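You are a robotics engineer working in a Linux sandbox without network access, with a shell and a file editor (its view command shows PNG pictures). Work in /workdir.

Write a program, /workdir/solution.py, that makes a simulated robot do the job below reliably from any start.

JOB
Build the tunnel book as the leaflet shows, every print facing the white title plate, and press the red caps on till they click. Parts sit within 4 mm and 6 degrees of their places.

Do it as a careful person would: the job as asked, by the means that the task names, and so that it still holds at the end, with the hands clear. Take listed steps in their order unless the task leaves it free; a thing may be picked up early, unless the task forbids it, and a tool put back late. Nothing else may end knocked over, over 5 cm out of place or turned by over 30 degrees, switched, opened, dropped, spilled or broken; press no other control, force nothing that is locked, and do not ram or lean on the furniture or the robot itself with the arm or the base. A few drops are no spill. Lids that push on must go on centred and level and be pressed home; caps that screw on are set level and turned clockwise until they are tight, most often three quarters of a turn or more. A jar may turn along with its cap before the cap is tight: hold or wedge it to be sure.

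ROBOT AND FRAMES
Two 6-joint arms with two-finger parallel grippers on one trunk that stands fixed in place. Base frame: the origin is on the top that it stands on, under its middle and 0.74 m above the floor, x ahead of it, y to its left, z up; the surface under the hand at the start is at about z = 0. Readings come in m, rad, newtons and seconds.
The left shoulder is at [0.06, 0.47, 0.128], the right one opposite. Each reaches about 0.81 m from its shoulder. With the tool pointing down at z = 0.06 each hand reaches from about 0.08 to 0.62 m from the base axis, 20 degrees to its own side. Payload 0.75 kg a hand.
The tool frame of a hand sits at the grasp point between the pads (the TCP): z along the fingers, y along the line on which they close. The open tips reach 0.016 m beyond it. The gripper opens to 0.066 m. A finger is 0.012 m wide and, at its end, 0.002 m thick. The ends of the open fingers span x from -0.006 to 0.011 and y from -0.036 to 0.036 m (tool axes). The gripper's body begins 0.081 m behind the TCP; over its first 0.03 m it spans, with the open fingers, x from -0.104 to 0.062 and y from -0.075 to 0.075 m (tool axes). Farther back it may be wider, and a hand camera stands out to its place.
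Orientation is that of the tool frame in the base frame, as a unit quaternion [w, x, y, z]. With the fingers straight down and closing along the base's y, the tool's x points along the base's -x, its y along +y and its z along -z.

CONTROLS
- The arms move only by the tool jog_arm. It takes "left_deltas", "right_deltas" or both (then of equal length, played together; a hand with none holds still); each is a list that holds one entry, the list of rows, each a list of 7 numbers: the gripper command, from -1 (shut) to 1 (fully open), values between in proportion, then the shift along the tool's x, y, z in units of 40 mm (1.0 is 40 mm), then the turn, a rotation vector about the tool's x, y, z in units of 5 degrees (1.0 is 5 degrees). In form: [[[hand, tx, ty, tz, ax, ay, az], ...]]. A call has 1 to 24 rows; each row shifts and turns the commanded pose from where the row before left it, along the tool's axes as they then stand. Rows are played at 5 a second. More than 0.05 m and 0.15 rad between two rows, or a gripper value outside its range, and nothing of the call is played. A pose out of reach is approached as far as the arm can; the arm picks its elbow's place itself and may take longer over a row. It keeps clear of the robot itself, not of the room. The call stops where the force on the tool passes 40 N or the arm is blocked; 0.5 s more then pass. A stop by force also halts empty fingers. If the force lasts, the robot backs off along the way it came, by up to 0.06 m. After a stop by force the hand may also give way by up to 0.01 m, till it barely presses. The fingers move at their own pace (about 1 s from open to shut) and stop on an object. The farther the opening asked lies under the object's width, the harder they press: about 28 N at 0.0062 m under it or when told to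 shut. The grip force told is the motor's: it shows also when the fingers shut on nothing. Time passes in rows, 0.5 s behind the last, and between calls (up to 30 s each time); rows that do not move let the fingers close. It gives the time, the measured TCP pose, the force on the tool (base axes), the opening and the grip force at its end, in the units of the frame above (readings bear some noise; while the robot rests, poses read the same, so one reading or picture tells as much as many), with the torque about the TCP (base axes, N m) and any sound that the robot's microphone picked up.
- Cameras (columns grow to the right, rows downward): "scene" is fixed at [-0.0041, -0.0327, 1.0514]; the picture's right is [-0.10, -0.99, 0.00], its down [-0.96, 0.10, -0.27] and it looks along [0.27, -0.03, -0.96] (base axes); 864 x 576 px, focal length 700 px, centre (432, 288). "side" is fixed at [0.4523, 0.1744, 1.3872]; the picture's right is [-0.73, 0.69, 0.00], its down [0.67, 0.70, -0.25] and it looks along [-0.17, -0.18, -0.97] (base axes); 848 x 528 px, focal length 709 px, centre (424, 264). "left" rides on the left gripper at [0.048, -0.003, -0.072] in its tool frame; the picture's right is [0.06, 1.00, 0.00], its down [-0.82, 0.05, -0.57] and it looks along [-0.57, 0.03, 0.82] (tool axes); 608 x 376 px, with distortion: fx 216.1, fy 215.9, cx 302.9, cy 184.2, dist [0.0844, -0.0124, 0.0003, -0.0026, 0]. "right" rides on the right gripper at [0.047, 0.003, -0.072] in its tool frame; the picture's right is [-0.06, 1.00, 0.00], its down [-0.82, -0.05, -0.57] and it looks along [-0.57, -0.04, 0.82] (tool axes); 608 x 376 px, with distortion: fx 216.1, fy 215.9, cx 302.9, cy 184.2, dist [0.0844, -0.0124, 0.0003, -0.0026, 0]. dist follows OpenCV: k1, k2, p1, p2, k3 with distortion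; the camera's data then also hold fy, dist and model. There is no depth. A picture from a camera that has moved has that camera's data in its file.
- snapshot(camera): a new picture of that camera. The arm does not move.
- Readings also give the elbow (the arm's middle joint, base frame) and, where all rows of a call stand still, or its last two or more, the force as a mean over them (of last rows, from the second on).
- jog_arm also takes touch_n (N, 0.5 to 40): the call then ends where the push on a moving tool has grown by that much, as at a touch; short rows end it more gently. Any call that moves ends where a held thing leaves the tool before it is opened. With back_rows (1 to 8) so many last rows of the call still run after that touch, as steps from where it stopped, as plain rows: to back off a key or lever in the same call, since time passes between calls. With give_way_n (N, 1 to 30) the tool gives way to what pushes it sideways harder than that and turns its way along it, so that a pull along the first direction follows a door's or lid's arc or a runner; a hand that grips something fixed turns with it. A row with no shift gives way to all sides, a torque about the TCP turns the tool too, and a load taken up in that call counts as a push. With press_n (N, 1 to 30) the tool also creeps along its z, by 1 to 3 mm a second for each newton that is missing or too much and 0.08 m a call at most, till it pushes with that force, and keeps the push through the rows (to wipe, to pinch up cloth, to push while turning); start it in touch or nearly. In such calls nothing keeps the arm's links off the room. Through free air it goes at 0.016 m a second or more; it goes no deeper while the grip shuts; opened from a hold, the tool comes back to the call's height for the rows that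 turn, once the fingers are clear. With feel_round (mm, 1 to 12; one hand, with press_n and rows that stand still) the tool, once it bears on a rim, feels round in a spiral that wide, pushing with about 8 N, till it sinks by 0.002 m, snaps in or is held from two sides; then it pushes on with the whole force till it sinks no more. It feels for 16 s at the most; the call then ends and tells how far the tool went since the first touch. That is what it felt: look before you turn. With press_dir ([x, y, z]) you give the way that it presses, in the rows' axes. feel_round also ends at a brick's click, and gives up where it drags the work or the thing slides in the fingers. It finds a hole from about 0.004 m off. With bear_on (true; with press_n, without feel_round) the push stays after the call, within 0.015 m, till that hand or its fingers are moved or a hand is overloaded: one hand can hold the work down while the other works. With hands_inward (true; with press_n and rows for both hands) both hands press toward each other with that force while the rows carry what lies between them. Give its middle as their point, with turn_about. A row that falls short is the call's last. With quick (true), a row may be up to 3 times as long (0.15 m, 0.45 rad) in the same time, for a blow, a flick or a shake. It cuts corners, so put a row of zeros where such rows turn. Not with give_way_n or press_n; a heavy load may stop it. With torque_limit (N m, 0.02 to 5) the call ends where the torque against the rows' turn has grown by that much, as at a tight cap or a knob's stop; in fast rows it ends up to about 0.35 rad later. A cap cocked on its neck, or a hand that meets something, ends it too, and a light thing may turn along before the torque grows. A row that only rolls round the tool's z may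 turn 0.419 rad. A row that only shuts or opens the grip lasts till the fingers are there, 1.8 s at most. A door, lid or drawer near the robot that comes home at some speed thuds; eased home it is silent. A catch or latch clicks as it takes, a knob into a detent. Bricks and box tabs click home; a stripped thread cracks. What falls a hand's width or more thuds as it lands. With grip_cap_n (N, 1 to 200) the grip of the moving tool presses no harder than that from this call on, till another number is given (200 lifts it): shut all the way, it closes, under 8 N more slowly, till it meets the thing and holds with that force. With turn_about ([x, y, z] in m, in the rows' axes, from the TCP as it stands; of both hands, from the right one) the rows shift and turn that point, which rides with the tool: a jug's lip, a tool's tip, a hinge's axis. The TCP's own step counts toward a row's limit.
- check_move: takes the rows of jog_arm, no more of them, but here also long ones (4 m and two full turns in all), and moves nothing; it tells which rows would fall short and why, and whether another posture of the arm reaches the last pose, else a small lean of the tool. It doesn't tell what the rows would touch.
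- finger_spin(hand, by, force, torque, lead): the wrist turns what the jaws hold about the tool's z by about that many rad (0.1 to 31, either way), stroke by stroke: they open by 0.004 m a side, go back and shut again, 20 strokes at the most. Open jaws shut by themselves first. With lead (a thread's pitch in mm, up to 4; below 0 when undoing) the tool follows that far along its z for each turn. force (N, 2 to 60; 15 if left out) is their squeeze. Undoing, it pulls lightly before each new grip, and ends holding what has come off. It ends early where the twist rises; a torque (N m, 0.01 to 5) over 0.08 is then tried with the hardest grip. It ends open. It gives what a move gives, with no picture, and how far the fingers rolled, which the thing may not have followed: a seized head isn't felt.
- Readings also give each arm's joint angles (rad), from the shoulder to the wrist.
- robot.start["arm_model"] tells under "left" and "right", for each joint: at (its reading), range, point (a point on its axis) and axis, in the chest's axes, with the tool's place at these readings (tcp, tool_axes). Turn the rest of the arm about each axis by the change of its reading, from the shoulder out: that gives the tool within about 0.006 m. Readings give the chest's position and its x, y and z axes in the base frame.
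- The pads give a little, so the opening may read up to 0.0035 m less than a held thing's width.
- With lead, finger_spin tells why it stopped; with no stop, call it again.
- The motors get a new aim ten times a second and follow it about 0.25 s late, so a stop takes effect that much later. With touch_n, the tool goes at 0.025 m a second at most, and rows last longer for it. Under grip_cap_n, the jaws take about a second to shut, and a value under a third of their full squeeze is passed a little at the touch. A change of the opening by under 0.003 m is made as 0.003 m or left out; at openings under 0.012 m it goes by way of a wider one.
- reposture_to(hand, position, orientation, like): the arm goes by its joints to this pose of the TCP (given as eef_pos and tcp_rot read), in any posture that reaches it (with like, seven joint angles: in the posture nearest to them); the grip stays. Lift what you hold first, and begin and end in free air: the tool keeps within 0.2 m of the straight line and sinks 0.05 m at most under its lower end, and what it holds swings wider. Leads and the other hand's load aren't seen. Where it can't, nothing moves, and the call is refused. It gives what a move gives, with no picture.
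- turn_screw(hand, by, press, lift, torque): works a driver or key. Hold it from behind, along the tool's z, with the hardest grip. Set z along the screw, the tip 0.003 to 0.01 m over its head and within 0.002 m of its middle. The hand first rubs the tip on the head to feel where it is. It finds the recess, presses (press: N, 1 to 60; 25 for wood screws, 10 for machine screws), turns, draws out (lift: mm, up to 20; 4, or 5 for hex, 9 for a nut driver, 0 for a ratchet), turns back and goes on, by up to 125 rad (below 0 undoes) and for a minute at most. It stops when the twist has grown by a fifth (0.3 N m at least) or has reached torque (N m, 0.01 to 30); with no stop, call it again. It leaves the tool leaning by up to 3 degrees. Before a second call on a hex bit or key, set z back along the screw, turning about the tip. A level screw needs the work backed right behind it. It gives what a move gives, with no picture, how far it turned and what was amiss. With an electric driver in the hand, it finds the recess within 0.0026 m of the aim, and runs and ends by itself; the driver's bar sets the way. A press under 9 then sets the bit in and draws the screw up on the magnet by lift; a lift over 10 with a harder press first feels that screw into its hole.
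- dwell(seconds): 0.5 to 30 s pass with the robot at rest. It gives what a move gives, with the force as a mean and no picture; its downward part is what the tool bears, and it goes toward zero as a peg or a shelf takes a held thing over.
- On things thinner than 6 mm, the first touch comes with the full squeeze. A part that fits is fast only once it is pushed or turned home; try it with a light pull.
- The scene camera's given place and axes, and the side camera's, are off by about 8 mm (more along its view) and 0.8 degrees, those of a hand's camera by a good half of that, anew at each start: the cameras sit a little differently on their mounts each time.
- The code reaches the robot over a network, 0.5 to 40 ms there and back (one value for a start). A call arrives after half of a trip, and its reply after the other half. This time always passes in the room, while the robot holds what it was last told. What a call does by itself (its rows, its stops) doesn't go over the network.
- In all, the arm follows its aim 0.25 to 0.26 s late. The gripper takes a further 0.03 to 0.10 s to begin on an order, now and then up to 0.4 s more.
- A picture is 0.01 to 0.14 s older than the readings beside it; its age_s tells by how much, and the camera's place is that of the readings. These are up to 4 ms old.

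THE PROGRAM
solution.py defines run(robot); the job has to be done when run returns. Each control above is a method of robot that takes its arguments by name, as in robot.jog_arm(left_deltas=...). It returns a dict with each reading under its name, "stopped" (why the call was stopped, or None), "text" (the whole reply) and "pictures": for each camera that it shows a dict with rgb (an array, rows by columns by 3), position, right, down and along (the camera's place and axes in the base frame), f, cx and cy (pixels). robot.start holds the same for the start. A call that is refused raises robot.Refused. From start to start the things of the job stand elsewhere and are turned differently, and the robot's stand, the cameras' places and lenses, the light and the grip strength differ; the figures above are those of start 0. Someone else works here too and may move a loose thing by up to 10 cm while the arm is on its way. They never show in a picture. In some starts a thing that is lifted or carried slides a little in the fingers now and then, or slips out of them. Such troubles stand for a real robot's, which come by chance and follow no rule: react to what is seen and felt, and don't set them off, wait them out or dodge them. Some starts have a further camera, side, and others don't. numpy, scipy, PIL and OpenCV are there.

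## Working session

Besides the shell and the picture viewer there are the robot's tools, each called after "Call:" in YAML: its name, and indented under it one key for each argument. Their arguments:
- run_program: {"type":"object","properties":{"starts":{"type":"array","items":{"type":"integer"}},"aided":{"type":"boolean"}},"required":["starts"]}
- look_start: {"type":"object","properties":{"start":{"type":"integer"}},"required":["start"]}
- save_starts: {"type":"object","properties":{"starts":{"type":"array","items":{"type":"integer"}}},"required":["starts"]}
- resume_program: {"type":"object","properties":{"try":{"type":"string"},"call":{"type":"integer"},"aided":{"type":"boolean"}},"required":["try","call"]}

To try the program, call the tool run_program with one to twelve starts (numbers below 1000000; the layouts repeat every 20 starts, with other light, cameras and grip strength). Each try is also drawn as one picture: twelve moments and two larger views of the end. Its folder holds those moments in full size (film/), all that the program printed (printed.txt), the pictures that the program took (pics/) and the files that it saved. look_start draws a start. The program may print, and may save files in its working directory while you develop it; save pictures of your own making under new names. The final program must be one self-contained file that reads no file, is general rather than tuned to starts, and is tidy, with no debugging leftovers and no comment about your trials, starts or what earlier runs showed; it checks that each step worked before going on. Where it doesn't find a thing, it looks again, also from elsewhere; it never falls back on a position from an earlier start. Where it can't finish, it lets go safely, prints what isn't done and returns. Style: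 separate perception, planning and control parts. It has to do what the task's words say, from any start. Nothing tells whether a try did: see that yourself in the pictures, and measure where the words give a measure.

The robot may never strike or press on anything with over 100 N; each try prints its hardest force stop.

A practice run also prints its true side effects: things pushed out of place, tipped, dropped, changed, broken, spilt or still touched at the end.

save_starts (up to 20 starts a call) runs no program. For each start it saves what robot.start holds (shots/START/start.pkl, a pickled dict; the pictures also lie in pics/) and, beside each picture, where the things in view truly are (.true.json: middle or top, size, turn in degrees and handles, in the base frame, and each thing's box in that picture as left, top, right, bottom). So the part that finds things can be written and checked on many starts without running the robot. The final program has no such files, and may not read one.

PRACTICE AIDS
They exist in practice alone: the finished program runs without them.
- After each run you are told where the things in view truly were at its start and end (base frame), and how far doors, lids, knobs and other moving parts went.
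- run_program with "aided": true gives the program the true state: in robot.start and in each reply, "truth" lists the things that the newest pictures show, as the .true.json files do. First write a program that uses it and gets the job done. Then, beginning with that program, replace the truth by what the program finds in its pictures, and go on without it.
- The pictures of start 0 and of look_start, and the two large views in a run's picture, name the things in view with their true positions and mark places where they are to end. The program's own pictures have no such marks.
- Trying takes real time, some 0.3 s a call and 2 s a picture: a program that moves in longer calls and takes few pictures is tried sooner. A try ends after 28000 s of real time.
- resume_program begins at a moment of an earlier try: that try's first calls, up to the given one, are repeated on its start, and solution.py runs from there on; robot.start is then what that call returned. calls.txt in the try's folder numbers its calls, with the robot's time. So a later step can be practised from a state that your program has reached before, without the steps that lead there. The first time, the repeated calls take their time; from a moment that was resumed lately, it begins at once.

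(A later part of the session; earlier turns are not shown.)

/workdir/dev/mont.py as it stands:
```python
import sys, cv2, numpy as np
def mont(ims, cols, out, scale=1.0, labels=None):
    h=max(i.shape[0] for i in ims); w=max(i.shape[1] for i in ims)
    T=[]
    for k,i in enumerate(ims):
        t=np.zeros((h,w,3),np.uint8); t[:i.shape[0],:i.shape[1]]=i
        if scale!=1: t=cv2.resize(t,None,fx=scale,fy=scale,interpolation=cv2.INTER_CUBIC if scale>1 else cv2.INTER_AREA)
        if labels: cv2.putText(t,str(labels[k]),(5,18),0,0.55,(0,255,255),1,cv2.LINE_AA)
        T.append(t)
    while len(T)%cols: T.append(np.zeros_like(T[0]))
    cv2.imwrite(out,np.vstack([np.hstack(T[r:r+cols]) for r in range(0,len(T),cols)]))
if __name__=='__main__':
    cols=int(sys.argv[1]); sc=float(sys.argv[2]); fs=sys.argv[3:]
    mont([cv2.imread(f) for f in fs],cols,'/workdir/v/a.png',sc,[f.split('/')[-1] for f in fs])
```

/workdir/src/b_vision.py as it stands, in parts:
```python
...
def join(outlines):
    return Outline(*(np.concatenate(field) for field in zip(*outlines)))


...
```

```bash
cd /workdir; grep -v ramp runs/006_start4/dbg.txt; grep ramp runs/006_start4/dbg.txt | python3 -c "
import sys,re,numpy as np
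np.set_printoptions(precision=1,suppress=True,linewidth=250)
A=np.array([[float(x) for x in re.findall(r'-?\d+\.\d*',l)] for l in sys.stdin])
for j in range(6): print('j',j+1,'dq',' '.join('%.1f'%x for x in A[:,j])); print('     lag',A[:30,6+j].mean().round(1),A[:30,6+j].std().round(1),A[30:,6+j].mean().round(1),A[30:,6+j].std().round(1))
"; python3 dev/mont.py 2 1 $(ls runs/006_start4/pics/*left.png | tail -2) $(ls runs/006_start4/pics/*scene.png | tail -2)
```

```text
[1] sync [ 0.62  3.7   0.11 -1.71  0.26  0.  ]
[3] sync [ 0.14  7.37 -0.28  0.07  1.56 -0.  ]
[6] kit [270.62  13.91   0.  ] [0. 0. 0.]
[6] left 0 52.76 250 258 [-21.01  -6.85 -12.18  18.91 -59.53 -27.61]
[8] left 1 2.38 256 265 [-0.92 -2.33 -0.47  4.29 -0.93  0.69]
[10] left 2 2.20 187 195 [ 1.58 -2.43  0.73 -0.47  0.47 -1.83]
[12] left 3 1.60 217 229 [-0.79 -2.03 -0.62 -1.27  2.68 -4.51]
[14] left 4 1.22 144 149 [ 0.16  0.15  0.16 -0.08 -0.86  2.82]
[16] left 5 1.20 167 173 [-0.17 -0.14  0.08  2.91  2.54  0.1 ]
[18] left 6 1.12 197 201 [-0.48 -0.29  0.77  2.56  2.73  1.77]
[21] left 7 1.13 121 146 [ 0.43  1.1   0.82 -4.94 -2.92 -1.68]
[23] left 8 0.87 249 282 [ 0.72  0.71 -0.08  0.24  0.8  -1.51]
[23] [290.06  25.26   0.    -1.63   3.85  12.69   0.01   8.26  -9.42 -45.78   2.66 -22.48  -1.47   8.8   -6.86   5.1    5.36  13.63   6.41   1.2 ]
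[23] [0.79 0.74 1.26 1.59 1.44 2.22 1.   3.38 4.84 1.5  2.23 7.96 1.96 3.87 0.39 0.41 0.77 1.3  1.07 7.72]
[26] kit [281.83  14.97   0.  ] [0. 0. 0.]
[26] right 0 52.81 237 260 [ -2.5    0.21  12.34 -12.68 -10.3   -4.12]
[28] right 1 2.54 243 255 [-0.46 -2.04 -0.15  3.12  0.78  2.76]
[30] right 2 2.73 197 214 [ 1.25 -0.66  0.14 -0.98  1.21  1.78]
[32] right 3 1.50 201 222 [ 0.2  -0.4  -0.27 -0.62 -0.47 -3.13]
[34] right 4 1.30 179 199 [-0.33  1.52  0.12 -2.29  2.47 -0.89]
[36] right 5 1.27 197 217 [ 0.02 -0.67 -0.16 -0.33  0.68  0.41]
[38] right 6 1.08 183 201 [-0.13 -0.54 -0.31  1.08 -2.33 -2.3 ]
[41] right 7 1.03 135 166 [ 0.89 -1.98  0.51  4.75  0.25 -0.39]
[43] right 8 0.89 240 277 [-0.14 -0.83 -0.37  2.57 -1.09 -0.26]
[43] [287.57  18.77   0.4   -0.33   0.69  -3.79   0.     3.97 -13.   -16.7    2.4   12.48  -2.71   9.26   8.09   1.9   -7.75   4.19  -3.71   0.77]
[43] [0.82 0.82 1.32 1.64 1.45 2.35 1.   3.92 5.24 1.49 2.23 7.96 1.99 3.87 0.4  0.51 0.82 1.3  1.11 7.71]
j 1 dq -0.2 2.1 -0.1 -0.1 -0.1 -0.1 0.2 0.0 1.2 0.4 0.0 0.6 2.1 0.8 0.5 -0.1 1.1 0.2 0.1 0.9 2.3 4.1 0.0 0.2 0.0 0.1 -0.2 0.2 1.2 2.4 -3.1 -1.1 -0.1 -1.5 -2.3 -0.5 -1.2 0.2 0.0 -2.7 -0.1 0.0 -1.4 0.3 -2.5 -1.8 -0.1 -0.8 -0.5 -1.0 -0.5 0.0 -0.2 0.5 -0.0 -0.6 -1.6 -3.0 0.3 0.1
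     lag -1.0 1.5 1.7 1.2
j 2 dq 0.3 0.1 0.0 0.5 3.8 -0.1 0.1 -0.1 -0.1 1.9 0.0 -0.3 3.0 0.0 1.9 0.1 0.3 -0.5 0.1 -0.2 0.4 1.5 -0.1 0.8 0.0 -0.1 0.1 -0.1 -0.6 0.4 -1.4 -1.7 0.1 -0.1 -0.1 0.0 -0.9 -0.3 0.6 -0.1 0.0 0.0 -1.3 -0.1 -0.4 -0.2 -2.5 -1.4 -0.2 -0.3 -2.5 -0.5 0.1 0.1 -0.5 -0.4 -0.1 -0.1 -0.3 -0.3
     lag 1.3 2.2 34.8 2.1
j 3 dq -0.6 4.4 2.3 6.1 1.3 0.1 -0.1 0.2 0.1 0.3 0.0 2.8 0.1 0.2 -0.4 0.7 0.1 2.6 0.6 4.7 1.9 0.5 -0.3 0.4 0.0 0.1 0.1 -0.1 5.3 0.4 0.3 0.8 -0.1 0.0 -0.3 -0.1 -1.2 -0.9 -3.2 -3.4 -0.3 0.0 0.9 -0.3 -3.3 -0.2 0.1 -0.4 -0.2 -0.3 0.7 0.2 0.1 -0.2 -2.2 -0.9 -0.6 -5.3 -1.6 0.3
     lag 5.8 3.1 14.7 2.1
j 4 dq 0.0 2.0 5.1 1.8 -3.9 4.0 0.1 1.0 -0.2 4.1 0.0 0.4 -4.0 -0.1 2.2 1.9 -0.3 5.1 -0.1 0.3 -3.5 -1.8 2.1 1.0 0.0 0.0 3.9 0.1 1.7 1.1 5.2 -7.5 -0.0 3.8 0.5 -0.1 -3.7 -1.8 -0.1 -0.4 0.0 0.0 -3.0 0.1 -0.3 0.1 4.9 2.1 -0.1 0.3 -7.2 -2.0 -0.1 -6.8 0.0 3.8 0.2 -2.1 -2.8 -0.0
     lag -6.1 2.4 -3.3 3.6
j 5 dq 1.5 0.3 -0.4 0.6 4.6 0.1 -0.0 0.2 -0.0 1.9 0.0 -0.6 2.4 0.1 0.8 0.4 -0.1 -0.1 0.4 -0.1 -1.4 0.3 4.8 -0.0 0.0 0.1 -0.0 -0.0 0.3 0.2 0.1 -3.7 -0.1 -0.0 0.1 -0.1 -0.7 -0.5 0.3 -0.4 -0.2 0.0 -3.6 -2.1 0.6 -0.1 -8.1 -0.5 -0.1 0.0 -5.5 -0.1 0.0 -0.1 0.0 0.1 -0.3 4.5 -0.2 -3.6
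     lag -3.3 2.2 2.8 3.8
j 6 dq -0.0 0.0 -0.0 -3.0 3.0 0.0 -1.0 0.0 -0.0 0.0 0.0 0.0 7.0 -0.0 0.0 0.0 -0.0 0.0 0.0 0.0 5.0 5.0 -0.0 -0.0 0.0 0.0 -0.0 0.0 -0.0 2.0 -10.0 5.0 -0.0 -7.0 0.0 -2.0 -1.0 0.0 -0.0 -0.0 -0.0 0.0 -4.0 -2.0 -1.0 1.0 -12.0 -0.0 -0.0 0.0 5.0 -0.0 2.0 0.0 0.0 -3.0 -2.0 0.0 0.0 0.0
     lag 1.7 2.6 1.2 4.2
```

View /workdir/v/a.png

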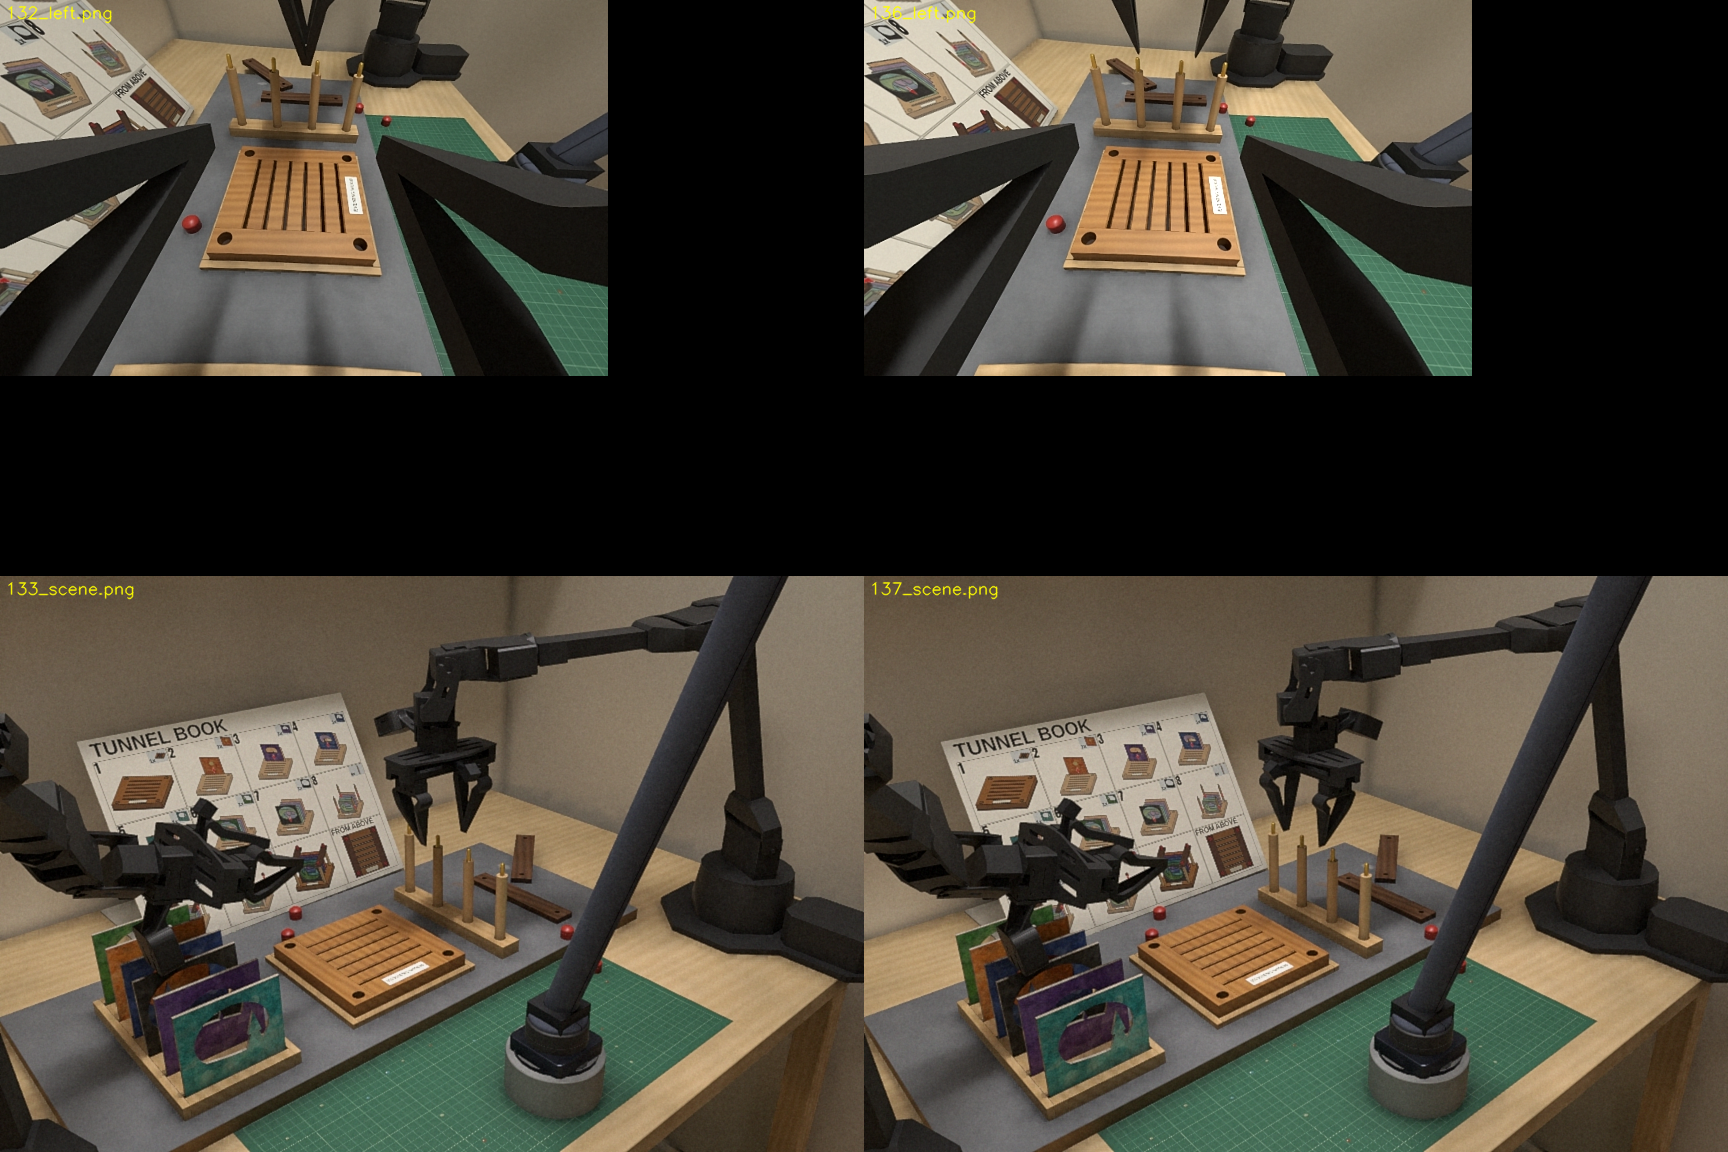

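```bash
cd /workdir; ls; ls src dev runs; cat src/a_head.py
```

```text
dev
pics
runs
shots
solution.py
src
start0
v
dev:
D.pkl
G.pkl
ba.py
build.sh
cam.py
kin.py
lib0.py
mont.py
t_arm.py
t_arm2.py
t_ba.py
t_fing.py
t_kp.py
t_search.py
x1.py
z_dev.py

runs:
002_start4
003_start0
004_start0
004_start15
004_start4
005_start4
006_start4

src:
a_head.py
b_vision.py
e_control.py
"""Builds the tunnel book: six cards, four pillars, two rails and four caps.

All work is done in the kit frame: its origin lies on the table under the middle of the
slotted base, x points from the title plate to the back, y to the left and z up. Each arm
calibrates its joints and its hand camera against the kit and is steered in that frame.

Parts: geometry, perception, planning, control, and the job itself.
"""
from collections import namedtuple

import cv2
import numpy as np
from scipy.spatial.transform import Rotation

# ======================================================================================
# Geometry: the kit's dimensions (m), rigid transforms and the arm's chain
# ======================================================================================

BOARD = ((-0.140, -0.380, 0.0), (0.190, 0.380, 0.018))
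FENCE = ((-0.095, -0.093, 0.018), (0.095, 0.093, 0.0255))
BASE = ((-0.086, -0.084, 0.018), (0.086, 0.084, 0.042))
HOLDER = ((-0.100, -0.165, 0.018), (0.120, -0.135, 0.036))
RACK = ((-0.105, 0.166, 0.018), (0.125, 0.294, 0.034))
PLATE = ((-0.081, -0.030), (-0.065, 0.030))
FLOOR_Z, BASE_Z = BOARD[1][2], BASE[1][2]
SLOT_X = 0.055 - 0.022 * np.arange(6)
SLOT_HALF, SLOT_CHAMFER = (0.002, 0.0556), 0.0014
HOLES = [(0.072, 0.068), (-0.072, 0.068), (0.072, -0.068), (-0.072, -0.068)]
HOLE_RADIUS = 0.00705
RACK_X, RACK_Y = -0.09 + 0.04 * np.arange(6), 0.230
HOLDER_X, HOLDER_Y = -0.08 + 0.06 * np.arange(4), -0.150

CARD_HALF, CARD_HEIGHT = (0.0015, 0.055), 0.105
PILLAR_RADIUS, PILLAR_HEIGHT, PIN_RADIUS, PIN_TOP = 0.007, 0.106, 0.0025, 0.123
RAIL_HALF, RAIL_HEIGHT, RAIL_HOLE_X, RAIL_HOLE_RADIUS = (0.086, 0.016), 0.009, 0.072, 0.0035
CAP_RADIUS, CAP_WALL, CAP_HEIGHT = 0.009, 0.012, 0.017

LEAFLET_ORDER = ("orange", "purple", "blue", "teal", "green", "black")

X, Y, Z = np.eye(3)


def unit(v):
    v = np.asarray(v, float)
    return v / np.maximum(np.linalg.norm(v, axis=-1, keepdims=True), 1e-12)


def turn(vector):
    """Rotation matrix of a rotation vector."""
    return cv2.Rodrigues(np.asarray(vector, float))[0]


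def turn_vector(matrix):
    return Rotation.from_matrix(matrix).as_rotvec()


def nearest_rotation(matrix):
    u, _, vt = np.linalg.svd(matrix)
    return u @ vt


class Pose:
    """A rigid transform."""

    def __init__(self, p=(0, 0, 0), R=np.eye(3)):
        self.p, self.R = np.array(p, float), np.array(R, float)

    def __matmul__(self, other):
        return Pose(self.p + self.R @ other.p, self.R @ other.R)

    def __call__(self, points):
        return np.asarray(points, float) @ self.R.T + self.p

    def inverse(self):
        return Pose(-self.R.T @ self.p, self.R.T)

    def shifted(self, shift):
        return Pose(self.p + shift, self.R)

    def nudged(self, step):
        """Shifted by step[:3] and turned about its own origin by step[3:], in outer axes."""
        return Pose(self.p + step[:3], turn(step[3:]) @ self.R)

    def step_to(self, other):
        return np.r_[other.p - self.p, turn_vector(other.R @ self.R.T)]


def leaning(azimuth, lean):
    """Tool axes with the fingers leaning towards an azimuth, the camera on that side (degrees)."""
    return turn(Z * np.radians(azimuth)) @ turn(-Y * np.radians(lean)) @ np.diag([1.0, -1.0, -1.0])


class Chain:
    """The arm as its motors tell it, in the robot's base frame."""

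    USED = [0, 1, 3, 4, 5, 6]

    def __init__(self, start, side):
        model = start["arm_model"][side]
        chest = Pose(start["chest position"], nearest_rotation(np.array(start["chest axes"]).T))
        self.zero = np.array(model["at"])[self.USED]
        self.low, self.high = np.array(model["range"])[self.USED].T
        self.points = chest(np.array(model["point"])[self.USED])
        self.axes = unit(np.array(model["axis"])[self.USED] @ chest.R.T)
        self.tool = chest @ Pose(model["tcp"], nearest_rotation(np.array(model["tool_axes"]).T))

    def frames(self, q):
        """The tool's pose, and a point and the axis of each joint."""
        R, t = np.eye(3), np.zeros(3)
        points, axes = np.empty((6, 3)), np.empty((6, 3))
        for j in range(6):
            points[j], axes[j] = R @ self.points[j] + t, R @ self.axes[j]
            R = R @ turn(self.axes[j] * (q[j] - self.zero[j]))
            t = points[j] - R @ self.points[j]
        return Pose(t, R) @ self.tool, points, axes

    def pose(self, q):
        return self.frames(q)[0]

    def jacobian(self, q):
        tool, points, axes = self.frames(q)
        return tool, np.vstack([np.cross(axes, tool.p - points).T, axes.T])

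    def solve(self, target, seed):
        """Joint angles near the seed that reach the target, or None."""
        q = np.array(seed, float)
        for _ in range(40):
            tool, jacobian = self.jacobian(q)
            miss = tool.step_to(target)
            if np.abs(miss).max() < 1e-6:
                return q
            step = jacobian.T @ np.linalg.solve(jacobian @ jacobian.T + 1e-5 * np.eye(6), miss)
            q += step * min(1.0, 0.35 / np.abs(step).max())
        return None
```

```bash
cd /workdir; cat src/b_vision.py
```

```text
# ======================================================================================
# Perception: pictures, outlines, and the fit of one to the other
# ======================================================================================

WARMTH, BLUE, REDNESS, ANY = range(4)
Outline = namedtuple("Outline", "points tangents sides channels")
Outline.__doc__ = "Points on edges, with the side on which the named colour channel is higher."
Box = namedtuple("Box", "pose half")


def join(outlines):
    return Outline(*(np.concatenate(field) for field in zip(*outlines)))


def placed(outline, pose):
    return Outline(pose(outline.points), outline.tangents @ pose.R.T, outline.sides @ pose.R.T,
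                   outline.channels)


def line(a, b, count, side, channel):
    a, b = np.array(a, float), np.array(b, float)
    points = a + np.outer((np.arange(count) + 0.5) / count, b - a)
    return Outline(points, np.tile(unit(b - a), (count, 1)), np.tile(side, (count, 1)).astype(float),
                   np.full(count, channel))


def arc(centre, radius, count, outward, channel, middle=0.0, span=2 * np.pi):
    angles = middle + span * ((np.arange(count) + 0.5) / count - 0.5)
    spokes = np.c_[np.cos(angles), np.sin(angles), np.zeros(count)]
    return Outline(centre + radius * spokes, np.cross(Z, spokes), outward * spokes, np.full(count, channel))


def rectangle_sides(low, high):
    """The ends and the outward normal of each side of a rectangle."""
    (x0, y0), (x1, y1) = low[:2], high[:2]
    return [((x0, y0), (x0, y1), -X), ((x1, y0), (x1, y1), X),
            ((x0, y0), (x1, y0), -Y), ((x0, y1), (x1, y1), Y)]


def block_outline(block, eye, spacing, channel):
    """The silhouette of a low block against what it stands on."""
    lines = []
    for a, b, normal in rectangle_sides(*block):
        z = block[0][2] if (eye[:2] - a) @ normal[:2] > 0 else block[1][2]
        count = max(4, int(np.linalg.norm(np.subtract(b, a)) / spacing))
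        lines.append(line((*a, z), (*b, z), count, -normal, channel))
    return join(lines)


def cylinder_sides(radius, z0, z1, eye, count, channel):
    """The two silhouette lines of a cylinder about the z axis."""
    bearing = np.arctan2(eye[1], eye[0])
    spread = np.arccos(min(1.0, radius / max(np.hypot(eye[0], eye[1]), 1e-9)))
    spokes = [np.array([np.cos(a), np.sin(a), 0]) for a in (bearing - spread, bearing + spread)]
    return join([line(radius * s + Z * z0, radius * s + Z * z1, count, -s, channel) for s in spokes])


def box_between(low, high):
    return Box(Pose(np.add(low, high) / 2), np.subtract(high, low) / 2)


def hidden(eye, points, boxes):
    """Which points lie behind a box. A box doesn't hide what lies on or in itself."""
    result = np.zeros(len(points), bool)
    for pose, half in boxes:
        origin, ends = (eye - pose.p) @ pose.R, (points - pose.p) @ pose.R
        rays = np.where(np.abs(ends - origin) < 1e-9, 1e-9, ends - origin)
        t0, t1 = (-half - origin) / rays, (half - origin) / rays
        enter, leave = np.minimum(t0, t1).max(1), np.maximum(t0, t1).min(1)
        result |= (enter < leave) & (enter > 0) & (enter < 1) & (np.abs(ends) > half + 0.002).any(1)
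    return result


class View:
    """A picture with the pose of its camera."""

    def __init__(self, picture, pose):
        self.pose = pose
        self.rgb = np.asarray(picture["rgb"])
        self.focal = np.array([picture["f"], picture.get("fy", picture["f"])])
        self.centre = np.array([picture["cx"], picture["cy"]])
        self.lens = np.array(picture.get("dist", np.zeros(5)), float)
        self.smooth = cv2.GaussianBlur(self.rgb.astype(np.float32), (0, 0), 0.8)
        self.clear = np.zeros(self.rgb.shape[:2], np.uint8)
        self.clear[4:-4, 4:-4] = 1

    def project(self, points):
        local = (np.asarray(points, float) - self.pose.p) @ self.pose.R
        depth = np.maximum(local[..., 2], 1e-3)
        x, y = local[..., 0] / depth, local[..., 1] / depth
        k1, k2, p1, p2, k3 = self.lens
        r2 = np.minimum(x * x + y * y, 4.0)
        gain = 1 + r2 * (k1 + r2 * (k2 + r2 * k3))
        bent = np.stack([x * gain + 2 * p1 * x * y + p2 * (r2 + 2 * x * x),
                         y * gain + p1 * (r2 + 2 * y * y) + 2 * p2 * x * y], -1)
        return bent * self.focal + self.centre

    def rays(self, pixels):
        pixels = np.asarray(pixels, float)
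        matrix = np.array([[self.focal[0], 0, self.centre[0]], [0, self.focal[1], self.centre[1]], [0, 0, 1]])
        flat = cv2.undistortPointsIter(pixels.reshape(-1, 1, 2), matrix, self.lens, None, None, (3, 30, 1e-6))
        flat = flat.reshape(pixels.shape)
        return unit(np.concatenate([flat, np.ones(flat.shape[:-1] + (1,))], -1) @ self.pose.R.T)

    def on_level(self, pixels, z):
        rays = self.rays(pixels)
        return self.pose.p + rays * ((z - self.pose.p[2]) / np.minimum(rays[..., 2], -1e-3))[..., None]

    @staticmethod
    def sample(image, pixels, interpolation=cv2.INTER_LINEAR):
        pixels = np.clip(pixels, -100, 2000).astype(np.float32)
        return cv2.remap(image, pixels[..., 0], pixels[..., 1], interpolation)

    def sees(self, points, boxes=()):
        inside = self.sample(self.clear, self.project(points)[None], cv2.INTER_NEAREST)[0] > 0
        ahead = (points - self.pose.p) @ self.pose.R[:, 2] > 0.02
        return inside & ahead & ~hidden(self.pose.p, points, boxes)

    def blank_out(self, solid, margin):
        """Leave out the part of the picture that a convex set of points covers."""
        hull = cv2.convexHull(np.clip(self.project(solid), -3000, 3000).astype(np.int32))
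        cv2.fillConvexPoly(self.clear, hull, 0)
        cv2.polylines(self.clear, [hull], True, 0, 2 * margin)

    def normals(self, outline):
        """Where an outline's points fall in the picture, and the normals to their high side."""
        pixels = self.project(outline.points)
        along = unit(self.project(outline.points + 1e-4 * outline.tangents) - pixels)
        normals = np.c_[-along[:, 1], along[:, 0]]
        side = ((self.project(outline.points + 1e-4 * outline.sides) - pixels) * normals).sum(1)
        return pixels, normals * np.where(side < 0, -1, 1)[:, None]

    def edge_profiles(self, outline, reach):
        """The strength of the expected edge across each outline point, at half-pixel steps."""
        pixels, normals = self.normals(outline)
        offsets = np.arange(-reach - 1, reach + 1.01, 0.5)
        across = pixels[:, None] + offsets[None, :, None] * normals[:, None]
        along = np.c_[-normals[:, 1], normals[:, 0]][:, None]
        colours = np.mean([self.sample(self.smooth, across + s * along, cv2.INTER_CUBIC) for s in (-0.8, 0, 0.8)], 0)
        red, green, blue = np.moveaxis(colours[:, 2:] - colours[:, :-2], -1, 0)
        contrast = np.sqrt((red ** 2 + green ** 2 + blue ** 2) / 3 + (red - blue) ** 2 + (red - green) ** 2)
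        strength = np.choose(outline.channels[:, None], [red - blue, blue, red - green, contrast])
        return pixels, normals, offsets[1:-1], strength

    def match(self, outline, reach, boxes=()):
        """The outline points that have an edge within reach: points, edge pixels, normals, number tried."""
        shown = self.sees(outline.points, boxes)
        outline = Outline(*(field[shown] for field in outline))
        if not shown.any():
            return outline.points, np.zeros((0, 2)), np.zeros((0, 2)), 0
        pixels, normals, offsets, strength = self.edge_profiles(outline, reach)
        before, here, after = strength[:, :-2], strength[:, 1:-1], strength[:, 2:]
        peaks = np.where((here >= before) & (here > after), here, 0)
        rows = np.arange(len(peaks))
        best = np.argmax(peaks * np.exp(-0.5 * (offsets[1:-1] / reach) ** 2), 1)
        a, b, c = before[rows, best], here[rows, best], after[rows, best]
        shift = offsets[1:-1][best] + 0.25 * (a - c) / np.minimum(a - 2 * b + c, -1e-6)
        found = peaks[rows, best] > 3.0
        return outline.points[found], (pixels + shift[:, None] * normals)[found], normals[found], len(rows)

    def misfit(self, points, edges, normals, pivot):
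        """How far the edges lie from the points (px), and how a nudge of the points moves them."""
        pixels = self.project(points)
        slope = np.stack([((self.project(points + 1e-5 * axis) - pixels) * normals).sum(1) / 1e-5
                          for axis in np.eye(3)], 1)
        return ((edges - pixels) * normals).sum(1), np.c_[slope, np.cross(points - pivot, slope)]


Fit = namedtuple("Fit", "pose information agreeing tried")
EDGE_NOISE = 0.6


def edge_equations(misses, slopes, reach):
    weights = 1 / (1 + (misses / (0.22 * reach)) ** 2) / EDGE_NOISE ** 2
    return slopes.T @ (slopes * weights[:, None]), slopes.T @ (weights * misses)


def fit_camera(view, outline_from, boxes, prior, reaches):
    """Move a view's camera so that a known outline lies on the picture's edges."""
    start = view.pose
    for reach in reaches:
        points, edges, normals, tried = view.match(outline_from(view.pose.p), reach, boxes)
        for _ in range(3):
            misses, slopes = view.misfit(points, edges, normals, view.pose.p)
            information, pull = edge_equations(misses, -slopes, reach)
            view.pose = view.pose.nudged(np.linalg.solve(information + prior, pull + prior @ view.pose.step_to(start)))
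    return Fit(view.pose, information, int((np.abs(misses) < 0.8).sum()), tried)


def fit_thing(views, outline_from, start, boxes, prior, reaches):
    """Move a thing so that its outline lies on the edges of one or more pictures."""
    pose = start
    for reach in reaches:
        matches = [view.match(placed(outline_from(pose.inverse()(view.pose.p)), pose), reach, boxes) for view in views]
        own = [pose.inverse()(match[0]) for match in matches]
        for _ in range(3):
            terms = [view.misfit(pose(points), match[1], match[2], pose.p)
                     for view, points, match in zip(views, own, matches)]
            misses, slopes = (np.concatenate(field) for field in zip(*terms))
            information, pull = edge_equations(misses, slopes, reach)
            pose = pose.nudged(np.linalg.solve(information + prior, pull + prior @ pose.step_to(start)))
    return Fit(pose, information, int((np.abs(misses) < 0.8).sum()), sum(match[3] for match in matches))


def trust(shifts, turns, axes=np.eye(3)):
    """The information matrix of a pose known to within these shifts and turns along the given axes."""
    frame = np.kron(np.eye(2), axes)
    return frame @ np.diag(1 / np.r_[np.broadcast_to(shifts, 3), np.broadcast_to(turns, 3)] ** 2) @ frame.T


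# --------------------------------------------------------------------------------------
# The kit's fixtures, and the calibration of an arm against them
# --------------------------------------------------------------------------------------

def fixture_outline(eye, slots=(), holes=HOLES):
    """The edges of base, holder, rack and board as seen from a place, with the empty slots and holes."""
    parts = [block_outline(HOLDER, eye, 0.015, WARMTH), block_outline(RACK, eye, 0.015, WARMTH)]
    parts += [arc(np.r_[hole, BASE_Z], HOLE_RADIUS, 14, 1, WARMTH) for hole in holes]
    parts += [line((*a, BASE_Z), (*b, BASE_Z), 5, -normal, BLUE) for a, b, normal in rectangle_sides(*PLATE)]
    parts += [line((*a, FLOOR_Z), (*b, FLOOR_Z), 30, normal, ANY) for a, b, normal in rectangle_sides(*BOARD)]
    for rim, top in zip(rectangle_sides(*FENCE), rectangle_sides(*BASE)):
        slopes = [((a - eye[:2]) @ normal[:2]) / (eye[2] - z) for (a, _, normal), z in ((rim, FENCE[1][2]), (top, BASE_Z))]
        (a, b, normal), z = (rim, FLOOR_Z) if slopes[0] < 0 else (rim, FENCE[1][2]) if slopes[0] > slopes[1] else (top, BASE_Z)
        parts.append(line((*a, z), (*b, z), 14, -normal, WARMTH))
    for x in slots:
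        for s in (-1, 1):
            lip = np.array([x + s * SLOT_HALF[0], 0, BASE_Z - SLOT_CHAMFER])
            parts.append(line(lip - 0.052 * Y, lip + 0.052 * Y, 8, s * X, WARMTH))
    return join(parts)


def search_kit(view):
    """Where the kit stands in the frame of a view that looks down on it, to a few millimetres."""
    cell, size = 0.003, 360
    axis = (np.arange(size) - size // 2) * cell
    grid = np.stack(np.broadcast_arrays(view.pose.p[0] + axis[:, None], view.pose.p[1] + axis[None], 0.033), -1)
    pixels = view.project(grid)
    colours = view.sample(view.smooth, pixels)
    shown = cv2.erode(view.sample(view.clear, pixels, cv2.INTER_NEAREST), np.ones((5, 5), np.uint8))
    warmth = cv2.GaussianBlur((colours[..., 0] - colours[..., 2]) / (colours.sum(-1) + 60), (0, 0), 1.3)
    slope = np.stack(np.gradient(warmth), -1) * shown[..., None]
    slope = (slope / (np.linalg.norm(slope, axis=-1, keepdims=True) + 0.012)).astype(np.float32)
    outline = join([block_outline(block, Z, 0.004, WARMTH) for block in (FENCE, HOLDER, RACK)]
                   + [arc(np.r_[hole, 0], HOLE_RADIUS, 14, 1, WARMTH) for hole in HOLES])
    half, best = 120, (-1.0, None)
    for yaw in np.radians(np.arange(-24, 24.1, 2)):
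        for scale in (0.95, 1.0, 1.05):
            turned = placed(outline, Pose(R=turn(Z * yaw)))
            cells = np.round(turned.points[:, :2] * scale / cell).astype(int) + half
            stencil = np.zeros((2 * half + 1, 2 * half + 1, 2), np.float32)
            stencil[cells[:, 0], cells[:, 1]] = turned.sides[:, :2]
            score = cv2.matchTemplate(slope, stencil, cv2.TM_CCORR)
            i, j = np.unravel_index(score.argmax(), score.shape)
            if score[i, j] > best[0]:
                best = score[i, j], Pose(grid[i + half, j + half] * (1, 1, 0), turn(Z * yaw))
    return best[1]


class Calibration:
    """Where an arm's tool and camera truly are in the kit frame, given its motors' readings.

    The unknowns are the kit's place and turn, the joints' offsets, the sag of shoulder and
    elbow, and the error of the camera's mount.
    """

    KIT, OFFSETS, SAG, MOUNT = slice(0, 6), slice(6, 12), slice(12, 14), slice(14, 20)
    SPREAD = np.r_[0.04, 0.04, 0.002, 0.002, 0.002, 0.05, 0.001, [0.03] * 5, 0.004, 0.004, [0.006] * 3, [0.008] * 3]
    UNMODELLED = np.diag(np.r_[[0.0003] * 3, [0.0015] * 3] ** 2)

    def __init__(self, chain, mount):
        self.chain, self.mount = chain, mount
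        self.restart(Pose())

    def restart(self, kit):
        self.expected = np.zeros(20)
        self.expected[self.KIT] = Pose().step_to(kit)
        self.expected[self.SAG] = -0.002, 0.010
        self.values = self.expected.copy()
        self.covariance = np.diag(self.SPREAD ** 2)
        self.sightings = []

    def bend(self, q, values):
        """How far the links stand from the motors' angles."""
        bend = values[self.OFFSETS].copy()
        bend[1:3] += values[self.SAG] * (np.sin(q[1] + 0.2), np.sin(q[1] + q[2]))
        return bend

    def kit(self):
        return Pose().nudged(self.values[self.KIT])

    def tool(self, q, values=None):
        values = self.values if values is None else values
        return Pose().nudged(values[self.KIT]).inverse() @ self.chain.pose(q + self.bend(q, values))

    def camera(self, q, values=None):
        values = self.values if values is None else values
        return self.tool(q, values) @ self.mount.nudged(values[self.MOUNT])

    def solve(self, tool, seed):
        """The motor angles that truly bring the tool to a pose, or None."""
        links = self.chain.solve(self.kit() @ tool, seed + self.bend(seed, self.values))
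        return None if links is None else links - self.bend(links - self.bend(links, self.values), self.values)

    def slopes(self, q):
        camera = self.camera(q)
        return np.stack([camera.step_to(self.camera(q, self.values + 1e-4 * e)) / 1e-4 for e in np.eye(20)], 1)

    def camera_doubt(self, q):
        """The covariance of the camera's predicted pose."""
        slopes = self.slopes(q)
        return slopes @ self.covariance @ slopes.T + self.UNMODELLED

    def add(self, q, fit):
        """Take in a camera pose that was measured against the kit."""
        doubt = np.linalg.inv(fit.information + trust(0.05, 0.2)) + self.UNMODELLED
        self.sightings.append((q, fit.pose, np.linalg.inv(doubt), self.slopes(q)))
        if len(self.sightings) < 8:
            self.sightings = [(q, pose, weight, self.slopes(q)) for q, pose, weight, _ in self.sightings]
        for _ in range(2):
            information = np.diag(1 / self.SPREAD ** 2)
            pull = information @ (self.expected - self.values)
            for q, pose, weight, slopes in self.sightings:
                miss = self.camera(q).step_to(pose)
                weight = weight / (1 + miss @ weight @ miss / 25) if len(self.sightings) > 4 else weight
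                information += slopes.T @ weight @ slopes
                pull += slopes.T @ weight @ miss
            self.covariance = np.linalg.inv(information)
            self.values = self.values + self.covariance @ pull
```

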